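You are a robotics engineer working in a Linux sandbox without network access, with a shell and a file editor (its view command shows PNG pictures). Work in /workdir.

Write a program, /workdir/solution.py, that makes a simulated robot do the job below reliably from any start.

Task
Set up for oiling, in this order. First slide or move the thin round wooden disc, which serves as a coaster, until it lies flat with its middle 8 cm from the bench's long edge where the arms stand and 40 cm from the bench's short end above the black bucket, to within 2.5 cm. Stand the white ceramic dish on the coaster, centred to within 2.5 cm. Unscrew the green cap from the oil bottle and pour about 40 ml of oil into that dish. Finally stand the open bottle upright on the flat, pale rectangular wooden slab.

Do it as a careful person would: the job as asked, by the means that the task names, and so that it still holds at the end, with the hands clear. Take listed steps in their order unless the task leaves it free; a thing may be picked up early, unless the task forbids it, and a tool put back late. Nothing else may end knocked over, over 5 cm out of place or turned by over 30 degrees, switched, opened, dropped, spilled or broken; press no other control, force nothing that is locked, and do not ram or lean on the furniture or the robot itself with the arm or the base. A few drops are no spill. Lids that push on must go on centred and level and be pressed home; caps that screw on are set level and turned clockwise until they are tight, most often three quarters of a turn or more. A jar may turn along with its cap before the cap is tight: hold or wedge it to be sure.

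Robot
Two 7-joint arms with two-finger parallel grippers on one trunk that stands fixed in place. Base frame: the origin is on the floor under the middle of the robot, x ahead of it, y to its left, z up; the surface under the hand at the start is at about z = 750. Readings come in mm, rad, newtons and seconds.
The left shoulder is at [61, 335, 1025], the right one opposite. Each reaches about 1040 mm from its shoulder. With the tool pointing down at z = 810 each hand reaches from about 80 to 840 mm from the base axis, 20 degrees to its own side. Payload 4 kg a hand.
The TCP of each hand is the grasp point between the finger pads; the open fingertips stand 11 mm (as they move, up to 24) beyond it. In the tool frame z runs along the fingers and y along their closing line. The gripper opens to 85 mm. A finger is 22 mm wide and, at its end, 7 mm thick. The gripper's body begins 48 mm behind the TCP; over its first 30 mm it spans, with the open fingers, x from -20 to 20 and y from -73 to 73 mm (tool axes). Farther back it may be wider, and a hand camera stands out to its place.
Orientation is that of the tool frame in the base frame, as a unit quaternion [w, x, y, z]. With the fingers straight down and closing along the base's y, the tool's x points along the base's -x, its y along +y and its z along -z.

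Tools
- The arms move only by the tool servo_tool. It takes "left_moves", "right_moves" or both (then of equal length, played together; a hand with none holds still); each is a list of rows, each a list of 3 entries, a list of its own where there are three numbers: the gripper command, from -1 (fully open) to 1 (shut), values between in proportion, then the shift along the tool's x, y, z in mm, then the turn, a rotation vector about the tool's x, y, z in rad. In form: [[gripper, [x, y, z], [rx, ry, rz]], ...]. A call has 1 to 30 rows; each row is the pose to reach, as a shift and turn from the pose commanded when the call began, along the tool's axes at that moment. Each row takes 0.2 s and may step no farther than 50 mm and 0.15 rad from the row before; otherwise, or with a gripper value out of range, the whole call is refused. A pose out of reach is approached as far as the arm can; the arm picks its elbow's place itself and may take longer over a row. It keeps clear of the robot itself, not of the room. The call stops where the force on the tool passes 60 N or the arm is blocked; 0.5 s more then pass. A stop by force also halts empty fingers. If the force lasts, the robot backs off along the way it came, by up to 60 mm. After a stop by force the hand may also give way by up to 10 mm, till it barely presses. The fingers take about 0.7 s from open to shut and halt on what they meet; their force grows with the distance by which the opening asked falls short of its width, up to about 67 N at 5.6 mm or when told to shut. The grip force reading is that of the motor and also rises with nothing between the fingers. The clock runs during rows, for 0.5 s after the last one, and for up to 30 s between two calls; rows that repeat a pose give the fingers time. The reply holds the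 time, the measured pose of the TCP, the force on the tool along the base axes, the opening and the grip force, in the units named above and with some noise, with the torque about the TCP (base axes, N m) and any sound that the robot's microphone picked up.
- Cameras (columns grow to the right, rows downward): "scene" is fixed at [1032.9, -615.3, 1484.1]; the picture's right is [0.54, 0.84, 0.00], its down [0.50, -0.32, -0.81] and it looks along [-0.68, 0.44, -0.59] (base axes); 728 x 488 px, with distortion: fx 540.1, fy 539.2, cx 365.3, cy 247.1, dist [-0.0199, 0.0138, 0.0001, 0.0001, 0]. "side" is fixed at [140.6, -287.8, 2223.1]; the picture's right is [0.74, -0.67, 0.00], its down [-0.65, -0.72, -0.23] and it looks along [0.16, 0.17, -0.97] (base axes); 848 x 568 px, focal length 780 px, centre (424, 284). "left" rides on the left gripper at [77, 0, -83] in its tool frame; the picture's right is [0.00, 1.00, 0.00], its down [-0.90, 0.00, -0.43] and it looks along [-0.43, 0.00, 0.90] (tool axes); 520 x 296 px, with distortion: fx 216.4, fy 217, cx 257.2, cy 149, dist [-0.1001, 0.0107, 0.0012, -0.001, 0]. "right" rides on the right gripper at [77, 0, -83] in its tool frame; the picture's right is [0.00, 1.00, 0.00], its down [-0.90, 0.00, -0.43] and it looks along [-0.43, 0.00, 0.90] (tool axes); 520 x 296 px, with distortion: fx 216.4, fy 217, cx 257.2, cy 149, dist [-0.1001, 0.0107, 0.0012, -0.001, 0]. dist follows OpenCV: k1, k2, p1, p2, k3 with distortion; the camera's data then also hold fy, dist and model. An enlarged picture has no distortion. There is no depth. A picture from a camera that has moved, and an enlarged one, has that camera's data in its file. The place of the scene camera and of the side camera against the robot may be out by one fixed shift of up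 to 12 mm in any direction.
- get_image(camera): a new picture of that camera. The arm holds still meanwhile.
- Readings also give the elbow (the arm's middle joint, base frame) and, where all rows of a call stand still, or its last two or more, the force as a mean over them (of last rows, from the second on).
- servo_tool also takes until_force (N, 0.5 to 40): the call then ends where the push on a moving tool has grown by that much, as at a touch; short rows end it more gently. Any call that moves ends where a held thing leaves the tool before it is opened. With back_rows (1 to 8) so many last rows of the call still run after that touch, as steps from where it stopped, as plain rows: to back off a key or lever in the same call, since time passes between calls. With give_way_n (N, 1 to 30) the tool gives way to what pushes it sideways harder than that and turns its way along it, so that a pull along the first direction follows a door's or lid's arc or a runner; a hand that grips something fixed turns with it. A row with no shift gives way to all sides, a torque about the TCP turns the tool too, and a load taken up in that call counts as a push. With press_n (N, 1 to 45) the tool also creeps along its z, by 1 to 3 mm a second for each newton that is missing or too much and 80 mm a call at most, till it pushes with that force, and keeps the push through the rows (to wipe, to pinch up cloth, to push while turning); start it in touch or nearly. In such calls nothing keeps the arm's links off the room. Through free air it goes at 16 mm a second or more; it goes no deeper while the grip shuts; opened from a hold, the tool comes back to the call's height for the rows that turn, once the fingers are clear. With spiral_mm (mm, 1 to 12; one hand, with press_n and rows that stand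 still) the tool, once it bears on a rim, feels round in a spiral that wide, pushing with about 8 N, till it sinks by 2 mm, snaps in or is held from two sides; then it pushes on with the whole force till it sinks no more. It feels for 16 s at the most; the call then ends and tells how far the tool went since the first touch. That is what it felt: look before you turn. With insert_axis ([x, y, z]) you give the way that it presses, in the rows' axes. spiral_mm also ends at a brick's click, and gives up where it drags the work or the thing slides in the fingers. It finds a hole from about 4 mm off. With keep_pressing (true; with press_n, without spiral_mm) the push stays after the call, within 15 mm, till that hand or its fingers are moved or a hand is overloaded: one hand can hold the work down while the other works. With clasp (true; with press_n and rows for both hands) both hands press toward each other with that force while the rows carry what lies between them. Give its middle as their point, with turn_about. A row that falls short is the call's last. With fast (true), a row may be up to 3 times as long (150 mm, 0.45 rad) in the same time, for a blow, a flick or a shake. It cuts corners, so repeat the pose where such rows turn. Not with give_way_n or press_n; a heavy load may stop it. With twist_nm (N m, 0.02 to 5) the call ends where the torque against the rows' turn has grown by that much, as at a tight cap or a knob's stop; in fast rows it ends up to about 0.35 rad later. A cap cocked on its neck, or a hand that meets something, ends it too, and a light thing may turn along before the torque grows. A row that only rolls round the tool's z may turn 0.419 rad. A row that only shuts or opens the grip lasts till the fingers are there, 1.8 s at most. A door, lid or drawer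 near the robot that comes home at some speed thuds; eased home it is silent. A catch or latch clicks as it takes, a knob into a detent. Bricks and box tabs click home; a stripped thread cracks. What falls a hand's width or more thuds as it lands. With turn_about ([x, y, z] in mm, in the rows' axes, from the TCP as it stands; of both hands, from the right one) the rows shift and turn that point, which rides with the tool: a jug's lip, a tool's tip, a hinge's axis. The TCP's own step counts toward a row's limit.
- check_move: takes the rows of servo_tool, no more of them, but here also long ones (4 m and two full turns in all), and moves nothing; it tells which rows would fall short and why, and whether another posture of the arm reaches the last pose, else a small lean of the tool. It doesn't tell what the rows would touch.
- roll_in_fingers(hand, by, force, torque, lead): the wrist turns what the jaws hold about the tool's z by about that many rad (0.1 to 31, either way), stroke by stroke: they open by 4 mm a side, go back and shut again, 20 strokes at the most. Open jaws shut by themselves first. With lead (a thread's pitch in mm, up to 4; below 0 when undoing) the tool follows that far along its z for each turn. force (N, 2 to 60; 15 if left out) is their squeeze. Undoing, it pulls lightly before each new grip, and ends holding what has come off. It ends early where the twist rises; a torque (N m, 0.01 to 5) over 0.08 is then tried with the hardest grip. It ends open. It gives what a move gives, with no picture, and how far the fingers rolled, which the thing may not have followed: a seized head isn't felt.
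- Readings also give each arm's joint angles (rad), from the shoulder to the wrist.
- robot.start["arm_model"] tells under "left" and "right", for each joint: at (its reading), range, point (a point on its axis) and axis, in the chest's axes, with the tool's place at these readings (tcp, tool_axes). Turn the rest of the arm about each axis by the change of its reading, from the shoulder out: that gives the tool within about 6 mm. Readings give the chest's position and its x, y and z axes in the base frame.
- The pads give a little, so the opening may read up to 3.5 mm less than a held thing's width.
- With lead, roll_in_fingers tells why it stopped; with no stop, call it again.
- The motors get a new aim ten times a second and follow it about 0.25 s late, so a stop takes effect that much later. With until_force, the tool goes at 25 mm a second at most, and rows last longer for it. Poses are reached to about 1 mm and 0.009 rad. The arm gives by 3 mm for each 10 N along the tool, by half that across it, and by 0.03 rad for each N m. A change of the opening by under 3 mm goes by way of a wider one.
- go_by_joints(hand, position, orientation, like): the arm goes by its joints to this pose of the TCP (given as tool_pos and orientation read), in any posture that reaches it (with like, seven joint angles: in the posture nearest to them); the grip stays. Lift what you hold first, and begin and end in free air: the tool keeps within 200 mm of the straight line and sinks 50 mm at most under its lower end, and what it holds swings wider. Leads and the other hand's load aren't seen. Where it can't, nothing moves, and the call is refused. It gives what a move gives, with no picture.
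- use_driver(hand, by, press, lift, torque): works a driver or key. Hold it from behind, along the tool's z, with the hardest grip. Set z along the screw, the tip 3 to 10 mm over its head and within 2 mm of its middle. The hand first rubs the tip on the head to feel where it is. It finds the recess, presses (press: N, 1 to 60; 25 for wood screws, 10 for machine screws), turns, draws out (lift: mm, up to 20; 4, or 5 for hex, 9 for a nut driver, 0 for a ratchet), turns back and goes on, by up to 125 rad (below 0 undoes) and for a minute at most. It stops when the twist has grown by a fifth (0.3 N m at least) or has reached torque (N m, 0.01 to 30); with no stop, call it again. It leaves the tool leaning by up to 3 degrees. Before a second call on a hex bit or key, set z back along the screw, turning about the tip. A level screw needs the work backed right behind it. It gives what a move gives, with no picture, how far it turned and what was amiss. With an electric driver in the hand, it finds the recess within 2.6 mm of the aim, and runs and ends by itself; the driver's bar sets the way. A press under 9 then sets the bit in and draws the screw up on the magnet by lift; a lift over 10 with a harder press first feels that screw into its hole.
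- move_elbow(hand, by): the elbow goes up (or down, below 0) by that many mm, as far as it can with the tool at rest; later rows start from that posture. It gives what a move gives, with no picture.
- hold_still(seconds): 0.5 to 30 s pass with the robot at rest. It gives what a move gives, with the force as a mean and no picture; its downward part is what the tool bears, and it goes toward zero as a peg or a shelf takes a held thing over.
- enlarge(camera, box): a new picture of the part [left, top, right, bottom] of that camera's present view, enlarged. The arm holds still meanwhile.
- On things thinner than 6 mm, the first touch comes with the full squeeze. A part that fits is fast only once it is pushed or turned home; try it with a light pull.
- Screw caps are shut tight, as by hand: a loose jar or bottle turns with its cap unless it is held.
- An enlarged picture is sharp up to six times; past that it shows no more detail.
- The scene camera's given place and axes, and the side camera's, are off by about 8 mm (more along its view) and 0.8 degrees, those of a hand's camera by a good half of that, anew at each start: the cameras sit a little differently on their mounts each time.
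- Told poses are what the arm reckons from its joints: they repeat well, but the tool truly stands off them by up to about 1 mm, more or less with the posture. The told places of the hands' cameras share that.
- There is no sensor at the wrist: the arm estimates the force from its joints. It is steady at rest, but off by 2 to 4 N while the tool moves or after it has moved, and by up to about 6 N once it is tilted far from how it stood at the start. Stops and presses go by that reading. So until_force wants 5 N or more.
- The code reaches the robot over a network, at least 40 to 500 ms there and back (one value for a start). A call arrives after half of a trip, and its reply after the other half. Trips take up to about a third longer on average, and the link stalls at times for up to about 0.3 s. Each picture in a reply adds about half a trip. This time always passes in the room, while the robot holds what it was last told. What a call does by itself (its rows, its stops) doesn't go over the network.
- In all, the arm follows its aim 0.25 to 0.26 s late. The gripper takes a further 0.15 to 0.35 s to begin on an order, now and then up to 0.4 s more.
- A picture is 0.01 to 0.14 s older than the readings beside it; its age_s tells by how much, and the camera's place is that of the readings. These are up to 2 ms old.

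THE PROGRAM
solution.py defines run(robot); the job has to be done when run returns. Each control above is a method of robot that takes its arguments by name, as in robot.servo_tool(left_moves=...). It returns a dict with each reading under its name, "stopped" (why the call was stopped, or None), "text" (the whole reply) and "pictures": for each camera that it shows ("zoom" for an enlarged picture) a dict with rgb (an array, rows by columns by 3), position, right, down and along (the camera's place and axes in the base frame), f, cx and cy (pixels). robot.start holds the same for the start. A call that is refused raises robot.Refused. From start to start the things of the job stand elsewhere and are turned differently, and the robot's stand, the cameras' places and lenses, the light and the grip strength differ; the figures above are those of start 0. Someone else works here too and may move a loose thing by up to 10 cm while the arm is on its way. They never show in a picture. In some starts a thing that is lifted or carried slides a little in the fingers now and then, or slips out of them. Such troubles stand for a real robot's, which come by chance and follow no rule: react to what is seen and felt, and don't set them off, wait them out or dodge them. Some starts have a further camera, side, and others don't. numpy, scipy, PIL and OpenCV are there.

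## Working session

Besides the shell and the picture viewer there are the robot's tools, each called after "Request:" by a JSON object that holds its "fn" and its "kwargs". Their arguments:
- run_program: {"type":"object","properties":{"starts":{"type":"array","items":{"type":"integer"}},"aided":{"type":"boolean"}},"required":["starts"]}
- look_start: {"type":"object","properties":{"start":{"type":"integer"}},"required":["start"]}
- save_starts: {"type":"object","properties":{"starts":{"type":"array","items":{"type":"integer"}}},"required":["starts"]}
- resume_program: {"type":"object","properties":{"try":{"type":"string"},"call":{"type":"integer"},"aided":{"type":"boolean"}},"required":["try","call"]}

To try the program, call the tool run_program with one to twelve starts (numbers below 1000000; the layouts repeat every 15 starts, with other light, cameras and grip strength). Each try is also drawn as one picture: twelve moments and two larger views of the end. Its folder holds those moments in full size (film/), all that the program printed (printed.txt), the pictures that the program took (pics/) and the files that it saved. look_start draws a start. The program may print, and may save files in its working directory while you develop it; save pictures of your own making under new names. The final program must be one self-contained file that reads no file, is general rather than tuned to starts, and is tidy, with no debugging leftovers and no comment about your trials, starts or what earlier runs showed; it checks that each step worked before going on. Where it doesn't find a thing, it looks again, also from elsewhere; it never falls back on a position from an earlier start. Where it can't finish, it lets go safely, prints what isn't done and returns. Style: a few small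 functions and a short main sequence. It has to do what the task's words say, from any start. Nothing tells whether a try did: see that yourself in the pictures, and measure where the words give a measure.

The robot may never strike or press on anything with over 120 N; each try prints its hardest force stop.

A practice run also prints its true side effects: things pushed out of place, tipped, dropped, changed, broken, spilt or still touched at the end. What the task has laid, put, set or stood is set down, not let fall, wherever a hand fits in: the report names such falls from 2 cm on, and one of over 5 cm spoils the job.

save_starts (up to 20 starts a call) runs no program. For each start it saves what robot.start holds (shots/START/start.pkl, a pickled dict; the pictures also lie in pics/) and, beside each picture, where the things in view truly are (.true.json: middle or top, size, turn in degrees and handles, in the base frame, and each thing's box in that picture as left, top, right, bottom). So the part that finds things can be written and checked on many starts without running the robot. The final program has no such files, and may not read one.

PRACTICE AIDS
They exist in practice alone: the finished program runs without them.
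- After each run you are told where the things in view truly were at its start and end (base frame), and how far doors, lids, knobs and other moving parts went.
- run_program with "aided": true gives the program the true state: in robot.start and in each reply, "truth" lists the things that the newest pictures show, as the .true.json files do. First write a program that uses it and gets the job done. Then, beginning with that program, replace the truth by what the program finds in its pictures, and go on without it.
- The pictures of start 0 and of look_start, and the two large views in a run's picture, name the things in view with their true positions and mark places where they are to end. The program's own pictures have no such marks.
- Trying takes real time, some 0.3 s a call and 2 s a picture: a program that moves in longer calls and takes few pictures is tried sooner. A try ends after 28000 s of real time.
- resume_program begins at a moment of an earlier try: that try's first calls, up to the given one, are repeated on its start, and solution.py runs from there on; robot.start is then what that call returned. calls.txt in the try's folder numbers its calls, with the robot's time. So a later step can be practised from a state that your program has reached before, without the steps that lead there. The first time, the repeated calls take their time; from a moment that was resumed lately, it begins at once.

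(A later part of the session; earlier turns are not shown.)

```bash
cd /workdir && cat dev/build.sh && wc -l dev/parts/* && cat dev/parts/a_head.py dev/parts/b_vision.py
```

```text
#!/bin/bash
cd /workdir; cat dev/parts/*.py > solution.py
for t in "$@"; do cat dev/$t.py >> solution.py; done
python -m py_compile solution.py && wc -l solution.py
   87 dev/parts/a_head.py
  173 dev/parts/b_vision.py
   89 dev/parts/c_cap.py
  197 dev/parts/d_arm.py
  388 dev/parts/e_job.py
  934 total
"""Set up for oiling: coaster to its place, dish on it, cap off, 40 ml of oil in, bottle on the slab.

Things are found with the hand cameras by their known outlines. Lengths are in mm, angles in degrees,
places in the base frame. The place of a thing is the middle of its foot.
"""
from itertools import combinations, product

import cv2
import numpy as np
from scipy import ndimage
from scipy.optimize import least_squares
from scipy.spatial.transform import Rotation

BENCH = 750.0
WORK_AREA = (160, 1060, -800, 480)
COASTER_FROM_CORNER = np.array([80.0, -400.0, 0.0])
DOSE_ML = 40.0

RADIUS = {"coaster": 55.0, "dish": 50.0, "bottle": 28.0, "cap": 15.5, "slab": 71.0}
HEIGHT = {"coaster": 30.0, "dish": 41.0, "bottle": 161.0, "cap": 16.0, "slab": 25.0}
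HELD_GAP = {"dish": (3, 14), "bottle": (48, 60), "cap": (24, 34)}
SLAB_CORNERS = np.array([[55, 45], [-55, 45], [-55, -45], [55, -45], [55, 45]])
UP = np.array([0.0, 0.0, 1.0])

CLEAR = 1010.0  # an empty hand at this height passes over everything
SIDE_PITCH = 8


class Trouble(Exception):
    """A step did not go as it should."""


# ---------------------------------------------------------------- geometry

def heading(azimuth):
    a = np.radians(azimuth)
    return np.stack([np.cos(a), np.sin(a), np.zeros_like(a)], -1)


def turn(axis, angle):
    return Rotation.from_rotvec(np.multiply.outer(np.radians(angle), axis)).as_matrix()


def tool_axes(azimuth, pitch=90):
    """Fingers towards the azimuth and pitched below level, the camera on top (or ahead, if straight down)."""
    level = np.array([[0, 0, 1], [0, -1, 0], [1, 0, 0]])
    return turn(UP, azimuth) @ turn([0, 1, 0], pitch) @ level


def bearing(vector):
    return np.degrees(np.arctan2(vector[1], vector[0]))


def apart(a, b):
    return np.linalg.norm((a - b)[..., :2], axis=-1)


def beyond(value, low, high):
    return np.maximum(0, np.maximum(low - value, value - high))


def grid(area, step, z):
    x, y = np.meshgrid(np.arange(*area[:2], step), np.arange(*area[2:], step), indexing="ij")
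    return np.dstack([x, y, np.full(x.shape, float(z))])


def around(place, reach):
    return place[0] - reach, place[0] + reach, place[1] - reach, place[1] + reach


def circle(radius, count=120):
    """Points of a level circle, and their outward normals."""
    normals = heading(np.arange(count) * 360 / count)
    return radius * normals, normals


def polyline(corners):
    """Points along straight edges that run anticlockwise, and their outward normals."""
    corners = np.column_stack([corners, np.zeros(len(corners))])
    points, normals = [], []
    for a, b in zip(corners[:-1], corners[1:]):
        length = np.linalg.norm(b - a)
        for s in np.arange(4, length - 3, 2):
            points.append(a + (b - a) * s / length)
            normals.append(np.cross(b - a, UP) / length)
    return np.array(points), np.array(normals)


# ---------------------------------------------------------------- cameras

class View:
    """A picture from a hand's camera, mapped onto the room."""

    def __init__(self, picture, arm):
        self.arm, self.tool, self.gap = arm, arm.pose, arm.gap
        self.rgb = np.float32(picture["rgb"])
        self.told = np.array(picture["position"]), np.column_stack([picture[k] for k in ("right", "down", "along")])
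        self.lens = np.array([[picture["f"], 0, picture["cx"]],
                              [0, picture.get("fy", picture["f"]), picture["cy"]], [0, 0, 1]])
        self.dist = np.float64(picture.get("dist", np.zeros(5)))

    @property
    def pose(self):
        """The camera's place and axes, corrected for how it sits on its mount."""
        (place, axes), error = self.told, self.arm.mount_error
        return place + axes @ error[:3], axes @ Rotation.from_rotvec(error[3:] / 500).as_matrix()

    def pixels(self, points):
        place, axes = self.pose
        local = (points - place) @ axes
        x, y = np.moveaxis(local[..., :2] / np.maximum(local[..., 2:], 1), -1, 0)
        r = np.minimum(x * x + y * y, 4)
        k1, k2, p1, p2, k3 = self.dist
        bent = [x * k + 2 * p1 * x * y + p2 * (r + 2 * x * x), y * k + p1 * (r + 2 * y * y) + 2 * p2 * x * y]
        return np.stack(bent, -1) * np.diag(self.lens)[:2] + self.lens[:2, 2]

    def rays(self, pixels):
        """The directions of pixels in the camera's own axes."""
        flat = np.float64(pixels).reshape(-1, 1, 2)
        xy = cv2.undistortPointsIter(flat, self.lens, self.dist, None, None, (3, 30, 1e-9))[:, 0]
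        return np.column_stack([xy, np.ones(len(xy))])

    def meet(self, rays, z):
        place, axes = self.pose
        ways = rays @ axes.T
        return place + ways * (z - place[2]) / ways[:, 2:]

    def framed(self, pixels):
        return np.all((pixels > 1) & (pixels < np.array(self.rgb.shape[1::-1]) - 2), -1)

    def behind_hand(self, points):
        tcp, axes = self.tool
        eye, ways = (self.pose[0] - tcp) @ axes, (points - self.pose[0]) @ axes
        share = (eye[0] - 16) / np.maximum(-ways[..., 0], 1e-6)
        y, z = np.abs(eye[1] + share * ways[..., 1]), eye[2] + share * ways[..., 2]
        fingers = (z < 27 - 0.15 * self.gap) & (y > self.gap / 2 - 12)
        return (share < 1) & (y < 43 + self.gap / 2) & ((z < -42) | fingers)

    def sample(self, points):
        """The colours at a grid of points, and which of the points are in sight."""
        pixels = self.pixels(points)
        colours = cv2.remap(self.rgb, np.float32(np.clip(pixels, -9, 9999)), None, cv2.INTER_LINEAR)
        return colours, self.framed(pixels) & ~self.behind_hand(points)

    def against_bench(self, colours):
        """Colours as log ratios to the bench's, which takes out the camera's own cast."""
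        return np.log((colours + 8) / (self.arm.bench_colour + 8))


def grain(view, points):
    """The fine light and dark pattern at a grid of points, and where it is in sight."""
    colours, seen = view.sample(points)
    light = np.log(colours.mean(2) + 10)
    fine = cv2.GaussianBlur(light, (0, 0), 0.8) - cv2.GaussianBlur(light, (0, 0), 4)
    return np.tanh(fine / 0.05), ndimage.binary_erosion(seen, iterations=4)


def summit(scores):
    """The cell of a map's highest score, to a fraction of a cell."""
    cell = np.array(np.unravel_index(scores.argmax(), scores.shape))
    near = np.pad(scores, 1, mode="edge")[cell[0]:cell[0] + 3, cell[1]:cell[1] + 3]
    return cell + [0.5 * (a - c) / (a - 2 * b + c - 1e-9) for a, b, c in (near[:, 1], near[1])]


def match_grain(first, second, reach, half=14):
    """Pairs of cells that show the same spot of the bench in two grain maps."""
    (a, seen_a), (b, seen_b), wide = first, second, half + reach
    shared = ndimage.minimum_filter(seen_a & seen_b, 2 * half + 1, mode="constant")
    spots = cv2.goodFeaturesToTrack(a, 120, 0.01, 14, mask=np.uint8(shared), blockSize=15)
    b, pairs = np.pad(b, wide), []
    for j, i in [] if spots is None else spots[:, 0].astype(int):
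        patch = a[i - half:i + half + 1, j - half:j + half + 1]
        likeness = cv2.matchTemplate(b[i:i + 2 * wide + 1, j:j + 2 * wide + 1], patch, cv2.TM_CCOEFF_NORMED)
        shift = summit(likeness) - reach
        if likeness.max() > 0.6 and np.abs(shift).max() < reach - 0.6:
            pairs.append([[i, j], [i, j] + shift])
    return np.reshape(pairs, (-1, 2, 2))


def calibrate(arms, views):
    """Find how the cameras sit on their mounts, so that all views agree about the grain of the bench."""
    cells = grid(WORK_AREA, 2, BENCH)

    def misfit(errors):
        for arm, error in zip(arms, errors.reshape(-1, 6)):
            arm.mount_error = error
        return np.vstack([(a.meet(ra, BENCH) - b.meet(rb, BENCH))[:, :2] for a, ra, b, rb in matches])

    errors = np.concatenate([arm.mount_error for arm in arms])
    for reach, scales in ((18, (12, 6, 3)), (6, (3, 1.5)), (3, (1, 0.7))):
        grains, matches = [grain(view, cells) for view in views], []
        for i, j in zip(*np.triu_indices(len(views), 1)):
            spots = cells[0, 0] + 2 * match_grain(grains[i], grains[j], reach) @ np.eye(2, 3)
            if len(spots):
                a, b = views[i], views[j]
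                matches.append((a, a.rays(a.pixels(spots[:, 0])), b, b.rays(b.pixels(spots[:, 1]))))
        if not matches:
            raise Trouble("the cameras do not show the bench")
        for scale in np.repeat(scales, 2):
            trust = 1 / (1 + np.sum(misfit(errors) ** 2, 1, keepdims=True) / scale ** 2)
            errors = least_squares(lambda e: np.append(misfit(e) * trust, e / 4), errors, max_nfev=3).x
        misfit(errors)
    for arm in arms:
        samples = [view.sample(cells[120:240, 150:500]) for view in views if view.arm is arm]
        arm.bench_colour = np.median(np.concatenate([colours[seen] for colours, seen in samples]), 0)


# ---------------------------------------------------------------- finding things

OUTLINES = {  # outline, its turns, its height over the thing's foot, the thing's warmth against the bench's
    "corner": (polyline([(690, -300), (690, 0), (0, 0), (0, -900)]), [0], 0, (-0.2, 0.2)),
    "coaster": (circle(54.5), [0], HEIGHT["coaster"], (-0.08, 0.25)),
    "dish": (circle(49.3), [0], HEIGHT["dish"], (-0.6, -0.1)),
    "slab": (polyline(SLAB_CORNERS), range(0, 180, 3), HEIGHT["slab"], (-0.03, 0.3)),
}


def edge_maps(views, cells):
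    """For each cell, over the views that see it: edge direction (as a doubled angle), warmth, and if seen."""
    edges, tints, count = 0, 0, 0
    for view in views:
        colours, seen = view.sample(cells)
        seen = ndimage.binary_erosion(seen, iterations=2, border_value=1)
        logs = cv2.GaussianBlur(np.log(colours + 25), (0, 0), 0.7)
        channels = np.dstack([logs.mean(2), 2 * (logs[..., 0] - logs[..., 2])])
        dx, dy = np.gradient(channels, cells[1, 0, 0] - cells[0, 0, 0], axis=(0, 1))
        strength = np.sqrt((dx ** 2 + dy ** 2).sum(2)) + 1e-9
        edges = edges + seen * ((dx + 1j * dy) ** 2).sum(2) / strength / (strength + 0.03)
        tints = tints + seen * (view.against_bench(colours) @ [1, 0, -1])
        count = count + seen
    return edges / np.maximum(count, 1), tints / np.maximum(count, 1), count > 0


def mean_along(field, offsets, weights=1):
    """The weighted mean of a map over a set of offsets (in cells), for every placing of the set."""
    base = np.floor(offsets[:, :2]).astype(int)
    part, half = offsets[:, :2] - base, np.abs(base).max() + 2
    kernel = np.zeros((2 * half + 1, 2 * half + 1), np.float32)
    for corner in np.ndindex(2, 2):
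        np.add.at(kernel, tuple((base + corner + half).T), weights * np.where(corner, part, 1 - part).prod(1))
    return cv2.filter2D(np.float32(field), -1, kernel / len(base), borderType=cv2.BORDER_CONSTANT)


def find_outline(views, name, area, foot=BENCH, step=2.0):
    """The score, place and turn of the best fit of a thing's outline."""
    (points, normals), turns, height, tint_range = OUTLINES[name]
    cells = grid(area, step, foot + height)
    edges, tints, seen = edge_maps(views, cells)
    miscoloured = seen * np.minimum(beyond(tints, *tint_range) / 0.1, 1)
    fits = []
    for angle in turns:
        rim, out = points @ turn(UP, angle).T / step, normals @ turn(UP, angle).T
        wanted = (out[:, 0] + 1j * out[:, 1]) ** 2
        scores = mean_along(edges.real, rim, wanted.real) + mean_along(edges.imag, rim, wanted.imag)
        scores -= 0.4 * mean_along(miscoloured, rim - out * 7 / step)
        scores /= np.maximum(mean_along(seen, rim), 0.7)
        fits.append((scores.max(), np.append(cells[0, 0, :2] + step * summit(scores), foot), angle))
    return max(fits, key=lambda fit: fit[0])
```

```bash
cd /workdir && cat dev/parts/c_cap.py dev/parts/d_arm.py
```

```text
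def greenness(view, colours):
    tint = view.against_bench(colours)
    return np.clip(np.minimum(tint @ [-1, 1, 0] - 0.1, tint @ [-1, 2, -1] - 0.08) / 0.1, 0, 1)


def find_green(views, area, foot, capped, step=1.5):
    """The score and the place of the bottle that best fits a green cap, or else the green ring under it."""
    cells, green, count = grid(area, step, foot + (150 if capped else 139)), 0, 0
    for view in views:
        colours, seen = view.sample(cells)
        green, count = green + seen * greenness(view, colours), count + seen
    green = green / np.maximum(count, min(len(views), 2.5))
    inner, ring, outer, far = (mean_along(green, circle(radius / step)[0]) for radius in (5, 14, 23, 36))
    scores = cv2.GaussianBlur(green, (0, 0), 10 / step) - 2 * far if capped else ring - inner - outer
    return scores.max(), np.append(cells[0, 0, :2] + step * summit(scores), foot)


def find_neck(view, foot):
    """From the side: how far across and up the green ring is off that of a bottle here, and if the cap is on."""
    across, up = np.moveaxis(grid((-32, 32, 95, 180), 0.5, 0)[..., :2], -1, 0)
    colours, seen = view.sample(foot + across[..., None] * view.tool[1][:, 1] + up[..., None] * UP)
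    green = seen & (greenness(view, cv2.GaussianBlur(colours, (0, 0), 1)) > 0.5)
    patches = ndimage.label(ndimage.binary_closing(ndimage.binary_opening(green), np.ones((9, 17))))[0]
    areas = np.bincount(patches.ravel(), minlength=2)[1:] / 4
    if areas.max() < 15:
        return np.inf, np.inf, None
    neck = patches == 1 + areas.argmax()
    return across[neck].mean(), up[neck].min() - 134, areas.max() > 330


def find_clutter(views, step=2.5):
    """Upright cylinders (x, y, radius, top) over whatever stands clearly above the bench."""
    heights, agreement = np.arange(0, 90, 8), []
    for height in heights:
        cells, patterns = grid(WORK_AREA, step, BENCH + height), []
        for view in views:
            fine, seen = grain(view, cells)
            patterns.append((fine / np.sqrt(cv2.blur(fine ** 2, (9, 9)) + 0.02) * seen, seen))
        total, count = 0, 1
        for (a, seen_a), (b, seen_b) in combinations(patterns, 2):
            total, count = total + np.maximum(cv2.blur(a * b, (9, 9)), 0) ** 2, count + (seen_a & seen_b)
        agreement.append(cv2.blur(total / count, (5, 5)))
    raised = np.max(agreement, 0) > 1.2 * (agreement[0] + 0.05)
    relief = cv2.medianBlur(np.uint8(heights[np.argmax(agreement, 0)] * raised), 11)
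    depth, posts = step * ndimage.distance_transform_edt(ndimage.binary_fill_holes(relief > 10)), []
    while depth.max() > 10:
        cell = np.unravel_index(depth.argmax(), depth.shape)
        inside = apart(cells, cells[cell]) < depth[cell] + 5
        posts.append((*cells[cell][:2], depth[cell] + 5, BENCH + 4 + np.percentile(relief[inside], 85)))
        depth[inside] = 0
    return np.reshape(posts, (-1, 4))


# The dish's inside, from its middle to its rim: radius, height over its foot, and the oil up to there in ml.
BOWL = np.array([[0, 8.5, 0], [19.4, 8.5, 1], [29.0, 13.4, 9], [34.7, 16.85, 20], [38.3, 19.3, 30],
                 [40.2, 23.0, 48], [41.3, 26.7, 67], [43.0, 35.0, 113]])


def far_side(view, dish, radius, height):
    """The colours on the dish's far side, in rings of these radii and heights."""
    sector = heading(bearing(dish - view.pose[0]) + np.arange(-50, 51))
    return view.sample(dish + radius[:, None, None] * sector + height[:, None, None] * UP)[0]


def steepest_rise(colours):
    """The ring, to a fraction, at which the colours turn to white most sharply."""
    rise = np.gradient(cv2.GaussianBlur(colours @ [1, 1, 2], (0, 0), 2), axis=0)
    return np.median(rise.argmax(0))


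def centre_dish(view, dish):
    """The dish's place, moved along the line of sight so that its far rim agrees with this very view."""
    radius = np.arange(55, 45, -0.1)
    rim = 55 - 0.1 * steepest_rise(far_side(view, dish, radius, np.full(len(radius), 40)))
    return dish + (rim - RADIUS["dish"]) / 0.9 * heading(bearing(dish - view.pose[0]))


def oil_in_dish(view, dish):
    """The ml of oil in the dish, from how far its edge has climbed the far wall."""
    along = np.append(0, np.cumsum(np.linalg.norm(np.diff(BOWL[:, :2], axis=0), axis=1)))
    radius, height, volume = (np.interp(np.arange(0, along[-1], 0.2), along, column) for column in BOWL.T)
    colours = far_side(view, dish, radius, height)
    yellow = np.median(view.against_bench(colours) @ [0, 1, -1], 1)
    oily = np.sum(yellow > np.median(yellow[-25:]) + 0.2)
    if oily < 25:
        return 0.0
    return volume[oily - 25 + int(steepest_rise(colours[oily - 25:oily + 45]))]


# ---------------------------------------------------------------- arms

class Arm:
    """One arm with its gripper and camera. A pose is the TCP's place and the tool's axes."""

    def __init__(self, robot, readings, side):
        self.robot, self.readings, self.side = robot, readings, side
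        self.shoulder = np.add(readings["chest position"], readings["arm_model"][side]["point"][1])
        self.home = np.array([400, np.sign(self.shoulder[1]) * 380, 1130]), tool_axes(0)
        self.mount_error, self.bench_colour = np.zeros(6), None
        self.grip, self.holds, self.sideways = -1.0, None, False

    @property
    def pose(self):
        w, x, y, z = self.readings[self.side + "_orientation"]
        return np.array(self.readings[self.side + "_tool_pos"], float), Rotation.from_quat([x, y, z, w]).as_matrix()

    @property
    def gap(self):
        return self.readings[self.side + "_finger_gap"]

    def call(self, control, **arguments):
        reply = getattr(self.robot, control)(**arguments)
        self.readings.update(reply)
        return reply

    def look(self):
        return View(self.call("get_image", camera=self.side)["pictures"][self.side], self)

    def zoom(self, box):
        return View(self.call("enlarge", camera=self.side, box=box)["pictures"]["zoom"], self)

    def set_gap(self, gap):
        self.grip = 1 - 2 * gap / 85
        self.call("servo_tool", **{self.side + "_moves": [[self.grip, [0, 0, 0], [0, 0, 0]]]})

    def follow(self, poses, pace, **options):
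        """Go straight from pose to pose, at most pace mm a row. Returns why the arm stopped early, if it did."""
        stations = []
        for (p0, r0), (p1, r1) in zip([self.pose, *poses], poses):
            spin = Rotation.from_matrix(r1 @ r0.T)
            count = int(max(np.linalg.norm(p1 - p0), 300 * spin.magnitude()) / pace) + 1
            stations += [(p0 + (p1 - p0) * share, Rotation.from_rotvec(spin.as_rotvec() * share).as_matrix() @ r0)
                         for share in np.arange(1, count + 1) / count]
        for first in range(0, len(stations), 22):
            tcp, axes = self.pose
            rows = [[self.grip, ((p - tcp) @ axes).tolist(), Rotation.from_matrix(axes.T @ r).as_rotvec().tolist()]
                    for p, r in stations[first:first + 22]]
            stopped = self.call("servo_tool", **{self.side + "_moves": rows}, **options)["stopped"]
            (tcp, axes), (place, wanted) = self.pose, stations[first + len(rows) - 1]
            if stopped or np.linalg.norm(tcp - place) > 10 or np.abs(axes - wanted).max() > 0.05:
                return stopped or "it fell short"
        return None

    def move(self, *poses, pace=35, **options):
        stopped = self.follow(poses, pace, **options)
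        if stopped:
            raise Trouble(f"the {self.side} hand did not get to its place: {stopped}")

    def shift(self, by, **options):
        tcp, axes = self.pose
        self.move((tcp + by, axes), **options)

    def lower(self, depth):
        """Go gently down, no farther than depth. Returns whether something was met."""
        tcp, axes = self.pose
        return "force" in (self.follow([(tcp - depth * UP, axes)], 3, until_force=7) or "")

    def unwind(self):
        """Roll the hand to the middle of its wrist's range."""
        tcp, axes = self.pose
        roll = -np.sign(self.shoulder[1]) * np.degrees(self.readings[self.side + "_joint angles"][6])
        self.move(*[(tcp, axes @ turn(UP, share * roll)) for share in (0.5, 1)])

    def travel(self, place, axes):
        """Take the empty hand to a pose, over the top of everything, turning it the way the wrist can."""
        tcp, now = self.pose
        start, end = (np.append(p[:2], max(p[2], CLEAR)) for p in (tcp, place))
        poses = [(start, now), (end, axes), (place, axes)]
        if not self.sideways and now[:2, 0] @ axes[:2, 0] < 0.1:
            poses.insert(1, ((start + end) / 2, tool_axes(bearing((start + end) / 2 - self.shoulder))))
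        self.move(*poses)

    def park(self):
        self.travel(*(SIDE_HOME if self.sideways else self.home))

    def set_posture(self, sideways):
        """Change, high in free air, between the wrist's posture for the side grip and its usual one."""
        if sideways != self.sideways:
            self.park()
            (place, axes), joints = (SIDE_HOME, SIDE_JOINTS) if sideways else (self.home, DOWN_JOINTS)
            orientation = np.roll(Rotation.from_matrix(axes).as_quat(), 1).tolist()
            reply = self.call("go_by_joints", hand=self.side, position=place.tolist(), orientation=orientation, like=joints)
            self.sideways = sideways
            if reply["stopped"]:
                raise Trouble(f"the {self.side} arm could not change its posture")


SIDE_HOME = np.array([520.0, 300.0, 1110.0]), tool_axes(-65, SIDE_PITCH)
SIDE_JOINTS = [-0.65, 0.5, 0.0, 1.9, 1.8, -1.6, -0.65]
DOWN_JOINTS = [-0.15, 0.1, 0.0, 1.5, 0.0, 1.55, 0.15]


# ---------------------------------------------------------------- planning

UPPER_ARM, FOREARM, HAND_LENGTH = 421.0, 314.0, 309.0
HAND = np.array(  # balls (x, y, z, radius) in the tool's frame that fill the hand and its camera
    [[0, y, z, 12] for y in (-28, 28) for z in (3, -25)] + [[0, y, -63, 22] for y in (-52, 0, 52)]
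    + [[0, 0, z, 46] for z in (-110, -160, -210, -260, -310)]
    + [[77, y, -95, 20] for y in (-30, 0, 30)] + [[-45, 0, -122, 22]], float)


def strain(arm, places, axes):
    """A cost for poses near the ends of the arm's reach and of its wrist's range."""
    pointing, reach = axes[..., 2], places - HAND_LENGTH * axes[..., 2] - arm.shoulder
    length = np.linalg.norm(reach, axis=-1)
    outward = reach * [1, 1, 0] / np.linalg.norm(reach[..., :2], axis=-1, keepdims=True)
    at_wrist = np.arccos(np.clip((FOREARM ** 2 + length ** 2 - UPPER_ARM ** 2) / (2 * FOREARM * length), -1, 1))
    slope = (np.arcsin(reach[..., 2] / length) - at_wrist)[..., None]
    bend = np.degrees(np.arccos(np.sum((np.cos(slope) * outward + np.sin(slope) * UP) * pointing, -1)))
    roll = -pointing[..., 2] * np.sum(axes[..., 0] * outward, -1)
    return beyond(length, 340, 680) ** 2 + 10 * beyond(bend, 25, 100) ** 2 + (200 * beyond(roll, -0.55, 1)) ** 2


def crowding(posts, places, axes, balls):
    """A cost for poses that bring any of the balls near a post (x, y, radius, top, weight)."""
    centres = places[..., None, :] + np.swapaxes(axes @ balls[:, :3].T, -1, -2)
    cost = np.zeros(centres.shape[:-2])
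    for x, y, radius, top, weight in posts:
        beside = np.hypot(centres[..., 0] - x, centres[..., 1] - y) - radius - balls[:, 3]
        above = centres[..., 2] - top - balls[:, 3]
        cost += weight * np.clip(np.minimum(30 - beside, 30 - 3 * above), 0, None).max(-1) ** 3 / 10
    return cost


def with_load(name, offset, axes):
    """The balls of a hand that has this thing, with the TCP at this offset from the thing's foot."""
    ring = circle(RADIUS[name] - 8, 12)[0]
    levels = np.linspace(8, HEIGHT[name] - 8, 2 + int(HEIGHT[name] // 80))
    centres = (np.vstack([ring + z * UP for z in levels]) - offset) @ axes
    return np.vstack([HAND, np.column_stack([centres, np.full(len(centres), 8)])])


def route(job, arm, name, foot, grip, freedom=(1, 1, 0.3, 0.3)):
    """Poses that take a thing's foot to a place, on a curve that bends (in x, y, z and turn) round the rest."""
    (tcp, now), (offset, axes) = arm.pose, grip
    span = np.linalg.norm(foot + offset - tcp)
    share = np.linspace(0, 1, 3 + int(span / 20))[1:, None]
    line = tcp + share * (foot + offset - tcp)
    turning = Rotation.from_rotvec(share * Rotation.from_matrix(axes @ now.T).as_rotvec()).as_matrix() @ now
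    waves = np.sin(np.pi * share * [1, 2, 3]) / [1, 2, 3]
    posts, balls, random = job.posts(name), with_load(name, offset, axes), np.random.default_rng(0)
    best, spread = np.zeros((3, 4)), np.multiply(freedom, span / 3)
    for _ in range(8):
        trials = best + spread * random.normal(size=(120, 3, 4)) * np.linspace(0, 1, 120)[:, None, None]
        bends = waves @ trials
        bends[..., 2] = np.abs(bends[..., 2])
        places = line + bends[..., :3]
        axes_on_way = turn(UP, bends[..., 3].ravel()).reshape(*bends.shape[:2], 3, 3) @ turning
        feet = places - axes_on_way @ (offset @ axes)
        steps = np.linalg.norm(np.diff(places, axis=1, prepend=np.tile(tcp, (120, 1, 1))), axis=-1)
        costs = (crowding(posts, places, axes_on_way, balls) + strain(arm, places, axes_on_way) / 4
                 + job.off_bench(feet, RADIUS[name] + 15) ** 2 / 10 + 3 * bends[..., 2] + np.abs(bends[..., 3]) / 4)
        costs = ((costs + 20) * np.hypot(steps, steps ** 2 / 40)).sum(1)
        pick = costs.argmin()
        best, spread = trials[pick], 0.7 * spread
    return list(zip(places[pick], axes_on_way[pick]))


def grips(name, like=None):
    """The ways to take hold of a thing: the TCP's offset from its foot, the tool's axes, and a cost."""
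    if name == "coaster":
        for azimuth, pitch in product(range(-90, 121, 30), (90, 72)):
            axes = tool_axes(azimuth, pitch)
            yield HEIGHT[name] * UP - 23 * axes[:, 2], axes, 20 * (90 - pitch) + abs(azimuth - 20) / 10
    if name == "dish":
        leans, rolls = ((20, 25, 30), (-90, 90)) if like is None else ((20,), (90 * np.sign(like[2, 1]),))
        for azimuth, lean, roll in product(range(-120, 91, 10), leans, rolls):
            axes = tool_axes(azimuth, 90 - lean) @ turn(UP, -roll)
            yield HEIGHT[name] * UP - 47 * heading(azimuth) + 3 * axes[:, 2], axes, 40 * (lean - 20) + abs(azimuth + 25)
    if name == "bottle":
        for azimuth in range(-130, 21, 5):
            axes = tool_axes(azimuth, SIDE_PITCH)
            yield 75 * UP - 2 * axes[:, 2], axes, abs(azimuth + 70) / 2


def best_grip(job, arm, name, feet, back_off, foot_costs=0):
    """Of all grips and these places for a thing, the pair that leaves the hand the most room and reach."""
    feet, posts, choices = np.reshape(feet, (-1, 3)), job.posts(name), []
    for offset, axes, cost in grips(name, arm.pose[1] if arm.holds else None):
        places = (feet + offset)[:, None] - np.multiply.outer([0, back_off / 2, back_off], axes[:, 2])
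        costs = crowding(posts, places, axes, with_load(name, offset, axes) if arm.holds else HAND).max(1)
        costs += strain(arm, places[:, 0], axes) + foot_costs + cost
        choices.append((costs.min(), feet[costs.argmin()], (offset, axes)))
    return min(choices, key=lambda choice: choice[0])[1:]
```

```bash
cd /workdir && cat dev/parts/e_job.py dev/tail.py dev/offline.py
```

```text
# ---------------------------------------------------------------- what is known

SURVEY = {  # x, y, z, azimuth, pitch
    "left": [(470, 0, 1130, -90, 90), (700, 130, 1130, 0, 65), (420, 200, 1150, 0, 72)],
    "right": [(480, -150, 1130, 90, 90), (660, -250, 1130, 0, 65), (420, -330, 1150, 0, 72)],
}
THINGS = ("coaster", "dish", "slab", "bottle")


class Job:
    """The arms, and what has been seen of the bench and the things on it."""

    def __init__(self, robot):
        readings = dict(robot.start)
        self.arms = self.left, self.right = Arm(robot, readings, "left"), Arm(robot, readings, "right")
        self.corner, self.places, self.slab_turn, self.clutter = None, {}, 0, []
        self.capped, self.ring_height, self.poured = True, 0, False

    @property
    def coaster_goal(self):
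        return self.corner + COASTER_FROM_CORNER

    def off_bench(self, places, margin):
        """How far places lie outside the bench, less a margin along its edges."""
        x, y = np.moveaxis((places - self.corner)[..., :2], -1, 0)
        return beyond(x, margin, 690 - margin) + beyond(y, -np.inf, -margin)

    def posts(self, but):
        """Everything but one thing as upright cylinders: x, y, radius, top, and the weight of keeping off."""
        posts = [(*post, 0.15) for post in self.clutter]
        for name, place in self.places.items():
            top = place[2] + HEIGHT[name]
            if name == "slab":
                corners = place[:2] + (SLAB_CORNERS[:4] - 14 * np.sign(SLAB_CORNERS[:4])) @ turn(UP, self.slab_turn)[:2, :2].T
                posts += [(*place[:2], 54, top, 1)] + [(*corner, 20, top, 1) for corner in corners]
            elif name != but:
                posts.append((*place[:2], RADIUS[name], top, 1))
        return posts

    def locate(self, name, views, area=None, bottle_foot=BENCH):
        """Look for a thing, near its last place unless an area is given. Notes its place and tells if it is there."""
        area = area or around(self.places[name], 190)
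        if name == "bottle":
            score, neck = find_green(views, area, bottle_foot + (150 if self.capped else 139))
            found, place = score > (0.4 if self.capped else 0.12), np.append(neck[:2], bottle_foot)
        else:
            fits = [find_outline(views, name, area)]
            if name == "dish" and "coaster" in self.places:
                fits.append(find_outline(views, name, area, BENCH + HEIGHT["coaster"]))
                fits = [fit for fit in fits if (apart(fit[1], self.places["coaster"]) < 70) == (fit[1][2] > BENCH)]
            score, place, angle = max(fits, key=lambda fit: fit[0], default=(0, None, 0))
            found = score > 0.33
            if found and name == "slab":
                self.slab_turn = angle
        if found:
            self.places[name] = place
        return found


def tour(job, shift):
    """Pictures of the whole bench from both hands."""
    views = [arm.look() for arm in job.arms]
    job.right.park()
    for arm in job.arms:
        arm.set_posture(sideways=False)
        arm.grip = -1.0
        for *place, azimuth, pitch in SURVEY[arm.side]:
            arm.travel(np.add(place, shift), tool_axes(azimuth, pitch))
            views.append(arm.look())
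        arm.park()
        views.append(arm.look())
    return views


def survey(job):
    """Find the bench's corner, the things of the job and the clutter, from other places too if need be."""
    for shift in ((0, 0, 0), (-50, 60, -40), (-30, -70, 30)):
        views = tour(job, shift)
        if job.corner is None:
            calibrate(job.arms, views)
            score, corner, _ = find_outline(views, "corner", WORK_AREA)
            if score < 0.33:
                continue
            job.corner = corner
        area = job.corner[0] - 10, job.corner[0] + 720, job.corner[1] - 1000, job.corner[1] + 10
        missing = [name for name in THINGS if not job.locate(name, views, area)]
        if "coaster" in missing and "dish" not in missing and job.places["dish"][2] > BENCH:
            missing.remove("coaster")
        if not missing:
            job.clutter = [post for post in find_clutter(views) if not job.off_bench(post[:3], 60)
                           and all(apart(post[:3], place) > RADIUS[name] + 35 for name, place in job.places.items())]
            return
    raise Trouble("the bench, or one of the things on it, cannot be found")


# ---------------------------------------------------------------- handling

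def close_in(job, arm, name, stages):
    """Bring the empty hand up to a thing by stages, looking at each one and starting anew if it has moved.

    A stage is a way back along the fingers and a way up from the grip, which is returned.
    """
    for _ in range(4):
        offset, axes = best_grip(job, arm, name, job.places[name], stages[-1][0] + 50)[1]
        for back, up in stages:
            expected = job.places[name]
            go = arm.travel if (back, up) == stages[0] else lambda *pose: arm.move(pose)
            go(expected + offset - back * axes[:, 2] + up * UP, axes)
            found = job.locate(name, [arm.look()])
            if not found and (back, up) == stages[0]:
                raise Trouble(f"the {name} is not where it was")
            if not found or apart(job.places[name], expected) > 12:
                break
        else:
            return offset, axes
    raise Trouble(f"the {name} does not keep its place")


def take(arm, name):
    arm.set_gap(0)
    arm.holds = name
    check_hold(arm)


def check_hold(arm):
    if beyond(arm.gap, *HELD_GAP[arm.holds]):
        raise Trouble(f"the {arm.side} hand does not have the {arm.holds}")


def carry(job, arm, foot, grip):
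    arm.move(*route(job, arm, arm.holds, foot, grip), pace=25)
    check_hold(arm)


def set_down(arm, drop):
    """Lower what the hand holds until it stands, which should be after about this drop."""
    if not arm.lower(drop + 10):
        raise Trouble(f"the {arm.holds} met nothing to stand on")


def release(arm):
    """Open the hand and draw it back along its fingers."""
    arm.set_gap(85 if arm.sideways else 45)
    arm.holds = None
    arm.shift(-60 * arm.pose[1][:, 2], pace=15)


def watch(job, place):
    """Bring the right hand to where its camera sees a place past the left hand."""
    poses = [(np.append((place - 170 * heading(azimuth))[:2], CLEAR), tool_axes(azimuth, pitch))
             for azimuth, pitch in product((70, 50, 90, 30), (58, 66))]
    job.right.grip = -1.0
    job.right.travel(*min(poses, key=lambda pose: strain(job.right, *pose)))


# ---------------------------------------------------------------- the steps

def place_coaster(job):
    """Slide the disc to its place under two fingertips."""
    arm = job.right
    if apart(job.places["coaster"], job.coaster_goal) < 15:
        return
    arm.grip = 0.3
    offset, axes = close_in(job, arm, "coaster", [(0, 190), (0, 80)])
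    for _ in range(5):
        arm.move((job.places["coaster"] + offset + 12 * UP, axes), pace=20)
        if not arm.lower(22):
            raise Trouble("the fingers did not meet the coaster")
        way = route(job, arm, "coaster", job.coaster_goal, (offset, axes), freedom=(1, 1, 0, 0))
        arm.follow([(np.append(place[:2], arm.pose[0][2]), axes) for place, _ in way], 15, press_n=10)
        job.places["coaster"] = np.append((arm.pose[0] - offset)[:2], BENCH)
        arm.shift(110 * UP, pace=25)
        if not job.locate("coaster", [arm.look()]):
            raise Trouble("the coaster did not come along")
        if apart(job.places["coaster"], job.coaster_goal) < 6:
            return arm.park()
    raise Trouble("the coaster does not get to its place")


def dish_on_coaster(job):
    return job.places["dish"][2] > BENCH and apart(job.places["dish"], job.places["coaster"]) < 12


def place_dish(job):
    """Take the dish by its rim and stand it on the coaster."""
    arm = job.left
    if dish_on_coaster(job):
        return
    arm.grip = 0.0
    offset, axes = close_in(job, arm, "dish", [(230, 0), (110, 0), (55, 0)])
    arm.move((job.places["dish"] + offset, axes), pace=5, until_force=10)
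    take(arm, "dish")
    arm.shift(max(BENCH + 45 - job.places["dish"][2], 10) * UP, pace=10)
    watch(job, job.places["coaster"])
    if not job.locate("coaster", [job.right.look()]) or apart(job.places["coaster"], job.coaster_goal) > 15:
        raise Trouble("the coaster is no longer in its place")
    job.right.park()
    carry(job, arm, *best_grip(job, arm, "dish", job.places["coaster"] + 45 * UP, 60))
    set_down(arm, 15)
    release(arm)
    arm.shift(70 * UP)
    job.places["dish"] = job.places["coaster"] + HEIGHT["coaster"] * UP
    if not job.locate("dish", [arm.look()]) or not dish_on_coaster(job):
        raise Trouble("the dish does not stand in the middle of the coaster")
    arm.park()


def take_bottle(job):
    """Take the standing bottle from the side with the left hand, unless that has it already."""
    arm = job.left
    if arm.holds == "bottle":
        return
    arm.grip = -1.0
    arm.set_posture(sideways=True)
    offset, axes = close_in(job, arm, "bottle", [(70, 190), (50, 110)])
    grasp = job.places["bottle"] + offset
    arm.move((grasp - 50 * axes[:, 2], axes), pace=20)
    arm.move((grasp, axes), pace=10)
    if np.abs(find_neck(arm.look())[:2]).max() > 11:
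        raise Trouble("the bottle is not between the fingers")
    take(arm, "bottle")
    _, job.ring_height, job.capped = find_neck(arm.look())


def check_bottle(job):
    """Make sure that the bottle still sits in the fingers as it was taken."""
    check_hold(job.left)
    if abs(find_neck(job.left.look())[1] - job.ring_height) > 4:
        raise Trouble("the bottle has slid in the fingers")


def bring_bottle(job, feet, height, foot_costs=0):
    """Lift the bottle a little and carry it to the best of these places, its foot this high above the bench."""
    arm = job.left
    take_bottle(job)
    arm.shift(max(BENCH + 75 + min(height, 30) - arm.pose[0][2], 0) * UP, pace=10)
    check_bottle(job)
    foot, grip = best_grip(job, arm, "bottle", feet, 60, foot_costs)
    carry(job, arm, np.append(foot[:2], BENCH + height), grip)
    job.places["bottle"] = foot
    check_bottle(job)


def unscrew_cap(job):
    """Stand the bottle where both hands reach it, hold it, screw off its cap and lay that on the bench."""
    arm = job.right
    if not job.capped:
        return
    spots = grid(around(job.coaster_goal + [100, 190, 0], 150), 20, BENCH).reshape(-1, 3)
    costs = (strain(arm, spots + 200 * UP, tool_axes(30)) + job.off_bench(spots, 70) ** 2
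             + apart(spots, job.coaster_goal + [90, 170, 0]) / 2)
    bring_bottle(job, spots, 25, costs)
    set_down(job.left, 25)
    arm.grip = -0.1
    axes = tool_axes(bearing(job.places["bottle"] - arm.shoulder))
    arm.travel(job.places["bottle"] + 235 * UP, axes)
    if not job.locate("bottle", [arm.look()], around(job.places["bottle"], 70)):
        raise Trouble("the cap is not in sight")
    arm.move((job.places["bottle"] + 200 * UP, axes))
    arm.move((job.places["bottle"] + 170 * UP, axes), pace=5, until_force=10)
    for _ in range(3):
        reply = arm.call("roll_in_fingers", hand="right", by=-12, force=30, torque=2, lead=-3)
        if "come off" in (reply["stopped"] or ""):
            break
    else:
        raise Trouble("the cap does not come off")
    arm.grip, arm.holds = 1.0, "cap"
    arm.shift(25 * UP, pace=8)
    job.capped = find_neck(job.left.look())[2]
    if job.capped:
        raise Trouble("the cap is still on the bottle")
    arm.unwind()
    lay_cap_down(job)


def lay_cap_down(job):
    """Lay the cap on a free spot near by, clear of the left hand, without taking it over the dish."""
    arm, (tcp, axes), (left_tcp, left_axes) = job.right, job.right.pose, job.left.pose
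    posts = job.posts("cap") + [(*(left_tcp + left_axes @ ball[:3])[:2], ball[3] + 15, CLEAR, 1) for ball in HAND]
    spots = grid(around(tcp, 330), 20, BENCH + 25).reshape(-1, 3)
    ways = tcp + np.linspace(0, 1, 15)[:, None, None] * (spots - tcp)
    choices = []
    for azimuth in range(-30, 121, 30):
        axes = tool_axes(azimuth)
        costs = (crowding(posts, spots, axes, with_load("cap", 25 * UP, axes)) + strain(arm, spots, axes)
                 + job.off_bench(spots, 70) ** 2 + apart(spots, tcp) + beyond(apart(ways, job.places["dish"]).min(0), 90, np.inf) ** 2)
        choices.append((costs.min(), spots[costs.argmin()], axes))
    _, spot, axes = min(choices, key=lambda choice: choice[0])
    arm.move((np.append(spot[:2], tcp[2]), axes), (spot + 15 * UP, axes), pace=25)
    set_down(arm, 15)
    release(arm)
    job.places["cap"] = spot - 25 * UP
    arm.park()


def pouring_pose(dish, azimuth, tilt):
    """The left hand's pose that tips the bottle towards the dish, with the lip drawing up to its middle."""
    tipping = turn(heading(azimuth), tilt)
    lip = dish + np.interp(tilt, (0, 50), (125, 10)) * heading(azimuth + 90)
    tcp = lip - tipping @ (83 * UP + 2 * heading(azimuth) + 12 * heading(azimuth - 90))
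    return np.append(tcp[:2], dish[2] + 94), tipping @ tool_axes(azimuth, SIDE_PITCH)


def pour_oil(job):
    """Tip the bottle little by little while the right hand's camera gauges the oil in the dish."""
    arm, eye = job.left, job.right
    if job.poured:
        return
    eye.grip = -1.0
    eye.travel(job.places["dish"] + [-20, -170, 150], tool_axes(0))
    view = eye.look()
    if not job.locate("dish", [view]) or not dish_on_coaster(job):
        raise Trouble("the dish is no longer on the coaster")
    dish, azimuth = job.places["dish"], -95
    u, v = view.pixels(dish + 30 * UP)
    box = [float(edge) for edge in (u - 80, v - 60, min(u + 80, view.rgb.shape[1]), v + 60)]

    def gauge(wait):
        eye.call("hold_still", seconds=wait)
        return oil_in_dish(eye.zoom(box), dish)

    def tip(*tilts, pace=15):
        arm.move(*[pouring_pose(dish, azimuth, tilt) for tilt in tilts], pace=pace)

    ml = gauge(0.5)
    take_bottle(job)
    arm.shift(30 * UP, pace=10)
    check_bottle(job)
    tcp, axes = pouring_pose(dish, azimuth, 0)
    offset = 75 * UP - 2 * axes[:, 2]
    carry(job, arm, tcp - offset, (offset, axes))
    check_bottle(job)
    tilt = 50
    tip(*range(10, tilt + 1, 10))
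    while ml < DOSE_ML - 2 and tilt < 110:
        before, ml = ml, gauge(0.5)
        if ml > DOSE_ML - 5:
            tip(tilt - 8)
            ml = gauge(3)
            if ml < DOSE_ML - 2:
                tip(tilt)
        elif ml - before < 2.5:
            tilt += 2 if ml < 0.7 else 0.4
            tip(tilt)
    tip(*range(50, -1, -10))
    if ml < DOSE_ML - 2:
        raise Trouble("the bottle gives no more oil")
    job.poured = True


def place_bottle(job):
    """Stand the open bottle in the middle of the slab."""
    arm, eye = job.left, job.right
    for _ in range(3):
        expected = job.places["slab"]
        watch(job, expected)
        if not job.locate("slab", [eye.look()]):
            raise Trouble("the slab is not where it was")
        bring_bottle(job, job.places["slab"] + HEIGHT["slab"] * UP, HEIGHT["slab"] + 15)
        if job.locate("slab", [eye.look()]) and apart(job.places["slab"], job.places["bottle"]) < 12:
            break
    else:
        raise Trouble("the slab does not keep its place")
    set_down(arm, 15)
    release(arm)
    arm.shift(110 * UP, pace=25)
    standing = job.locate("bottle", [arm.look()], bottle_foot=BENCH + HEIGHT["slab"])
    if not standing or apart(job.places["bottle"], job.places["slab"]) > 20:
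        raise Trouble("the bottle does not stand in the middle of the slab")
    for arm in job.arms:
        arm.park()


STEPS = {
    "slide the coaster to its place": place_coaster,
    "stand the dish on the coaster": place_dish,
    "unscrew the cap": unscrew_cap,
    "pour the oil": pour_oil,
    "stand the bottle on the slab": place_bottle,
}


def run(robot):
    job = Job(robot)
    survey(job)
    for step in STEPS.values():
        step(job)


# ================= development logging (not part of the program)
import pickle as _pk, time as _time, traceback as _tb
np.set_printoptions(precision=1, suppress=True, linewidth=200)
_TRUE = {}; _LOG = {'views': []}; _JOB = []
_NAMES = {'coaster': 'thin plinth', 'dish': 'oil dish', 'slab': 'square plinth', 'bottle': 'oil bottle'}
_call = Arm.call
def _logged(self, control, **a):
    r = _call(self, control, **a); _LOG['n'] = _LOG.get('n', 0) + 1
    for t in r.get('truth') or []:
        old = _TRUE.get(t['name'])
        if old and 'centre' in t and np.linalg.norm(np.subtract(old['centre'], t['centre'])) > 3 and 'cap' not in t['name']:
            print('      truth', t['name'], old['centre'], '->', t['centre'], 'tilt', t.get('tilt'))
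        _TRUE[t['name']] = t
    if r['stopped'] or 'short' in r['text']: print('   #', _LOG['n'], self.side, control, 'STOP', (r['stopped'] or [l for l in r['text'].split('\n') if 'short' in l][0])[:160], self.pose[0], 'gap', self.gap)
    return r
Arm.call = _logged
_vinit = View.__init__
def _v(self, picture, arm):
    _vinit(self, picture, arm)
    _LOG['views'].append(dict(picture, tool=arm.pose, gap=arm.gap, side=arm.side, n=_LOG.get('n', 0), truth=dict(_TRUE), holds=arm.holds))
View.__init__ = _v
def _wrap(name, show):
    f = globals()[name]
    def g(*a, **k):
        r = f(*a, **k); print('   #', _LOG.get('n'), name, show(r, *a, **k)); return r
    globals()[name] = g
_wrap('find_outline', lambda r, v, n, *a, **k: f'{n} {r[0]:.2f} {r[1]} {r[2]}')
_wrap('find_green', lambda r, *a, **k: f'{r[0]:.2f} {r[1]}')
_wrap('find_neck', lambda r, *a, **k: f'{r[0]:.1f} {r[1]:.1f} {r[2]}')
_wrap('oil_in_dish', lambda r, *a, **k: f'{r:.1f} t {_JOB[0].left.readings["t"]} tilt {np.degrees(np.arcsin(min(1,abs(_JOB[0].left.pose[1][2,1])/.99))):.1f} {_JOB[0].left.pose[1][2,0]:.3f}')
_wrap('best_grip', lambda r, j, arm, n, *a, **k: f'{n} {r[0]} az {bearing(r[1][1][:, 2] + 1e-3 * r[1][1][:, 0]):.0f} z {r[1][1][2, 2]:.2f} cam {bearing(r[1][1][:, 0]):.0f}')
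_wrap('route', lambda r, *a, **k: ' '.join(str(p.round().astype(int)) for p, _ in r[::max(1, len(r) // 5)]))
_loc = Job.locate
def _locate(self, name, *a, **k):
    r = _loc(self, name, *a, **k); t = _TRUE.get(_NAMES[name])
    if not r or t: print('     locate', name, 'found' if r else 'NOT FOUND', t and name in self.places and (self.places[name] - t['centre'])[:2])
    return r
Job.locate = _locate
_jinit = Job.__init__
def _j(self, robot): _jinit(self, robot); _JOB[:] = [self]
Job.__init__ = _j
def _step(k, f):
    def g(job):
        print('==', k, '#', _LOG.get('n'), 't', job.left.readings['t']); _LOG.setdefault('states', {})[_LOG.get('n')] = _state(job); return f(job)
    return g
def _state(job):
    import copy
    return copy.deepcopy(({k: v for k, v in vars(job).items() if k not in ('arms', 'left', 'right')}, [{k: v for k, v in vars(a).items() if k not in ('robot', 'readings')} for a in job.arms]))
for _k in STEPS: STEPS[_k] = _step(_k, STEPS[_k])
_run = run
def run(robot):
    import sys as _sys, io
    _out = _sys.stdout; _sys.stdout = _buf = io.StringIO()
    try: _run(robot)
    except Exception as e: print('EXC', repr(e)); print(_tb.format_exc()[-1500:])
    job = _JOB[0]; _LOG['end'] = _state(job); print('end t', job.left.readings['t'], 'calls', _LOG.get('n')); _sys.stdout = _out; open('log.txt', 'w').write(_buf.getvalue()); print(''.join(l for l in _buf.getvalue().splitlines(True) if l.startswith(('EXC', 'Trouble', 'Not done', 'end t', '!'))))
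    _pk.dump(_LOG, open('log.pkl', 'wb'))
import pickle, sys, numpy as np, types
sys.path.insert(0,'/workdir/dev')
def program(parts='a_head b_vision'):
    m=types.ModuleType('m')
    exec(''.join(open(f'/workdir/dev/parts/{p}.py').read() for p in parts.split()), m.__dict__)
    return m
class A:
    def __init__(s,n): s.side=n; s.mount_error=np.zeros(6); s.gap=85; s.pose=None; s.bench_tint=0
def raw(k):
    f=f'/workdir/runs/{"009" if k in (0,4,10) else "010"}_start{k}/views.pkl'
    return pickle.load(open(f,'rb'))
def views(m,k):
    vs,truth=raw(k); arms={n:A(n) for n in('left','right')}; out=[]
    for v in vs:
        if v['cam'] in arms:
            a=arms[v['cam']]; a.pose=tuple(v['tool'][:2]); out.append(m.View(v,a))
    return list(arms.values()),out,truth
def logged(m,run):
    L=pickle.load(open(f'/workdir/runs/{run}/log.pkl','rb')); arms={}
    for st in L['end'][1]:
        a=A(st['side']); a.mount_error=st['mount_error']; a.bench_colour=st['bench_colour']; arms[a.side]=a
    out={}
    for v in L['views']:
        a=arms[v['side']]; a.pose=v['tool']; a.gap=v['gap']; w=m.View(v,a); w.truth=v['truth']; w.holds=v['holds']; w.zoomed='dist' not in v; out[v['n']]=w
    return out,L
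```

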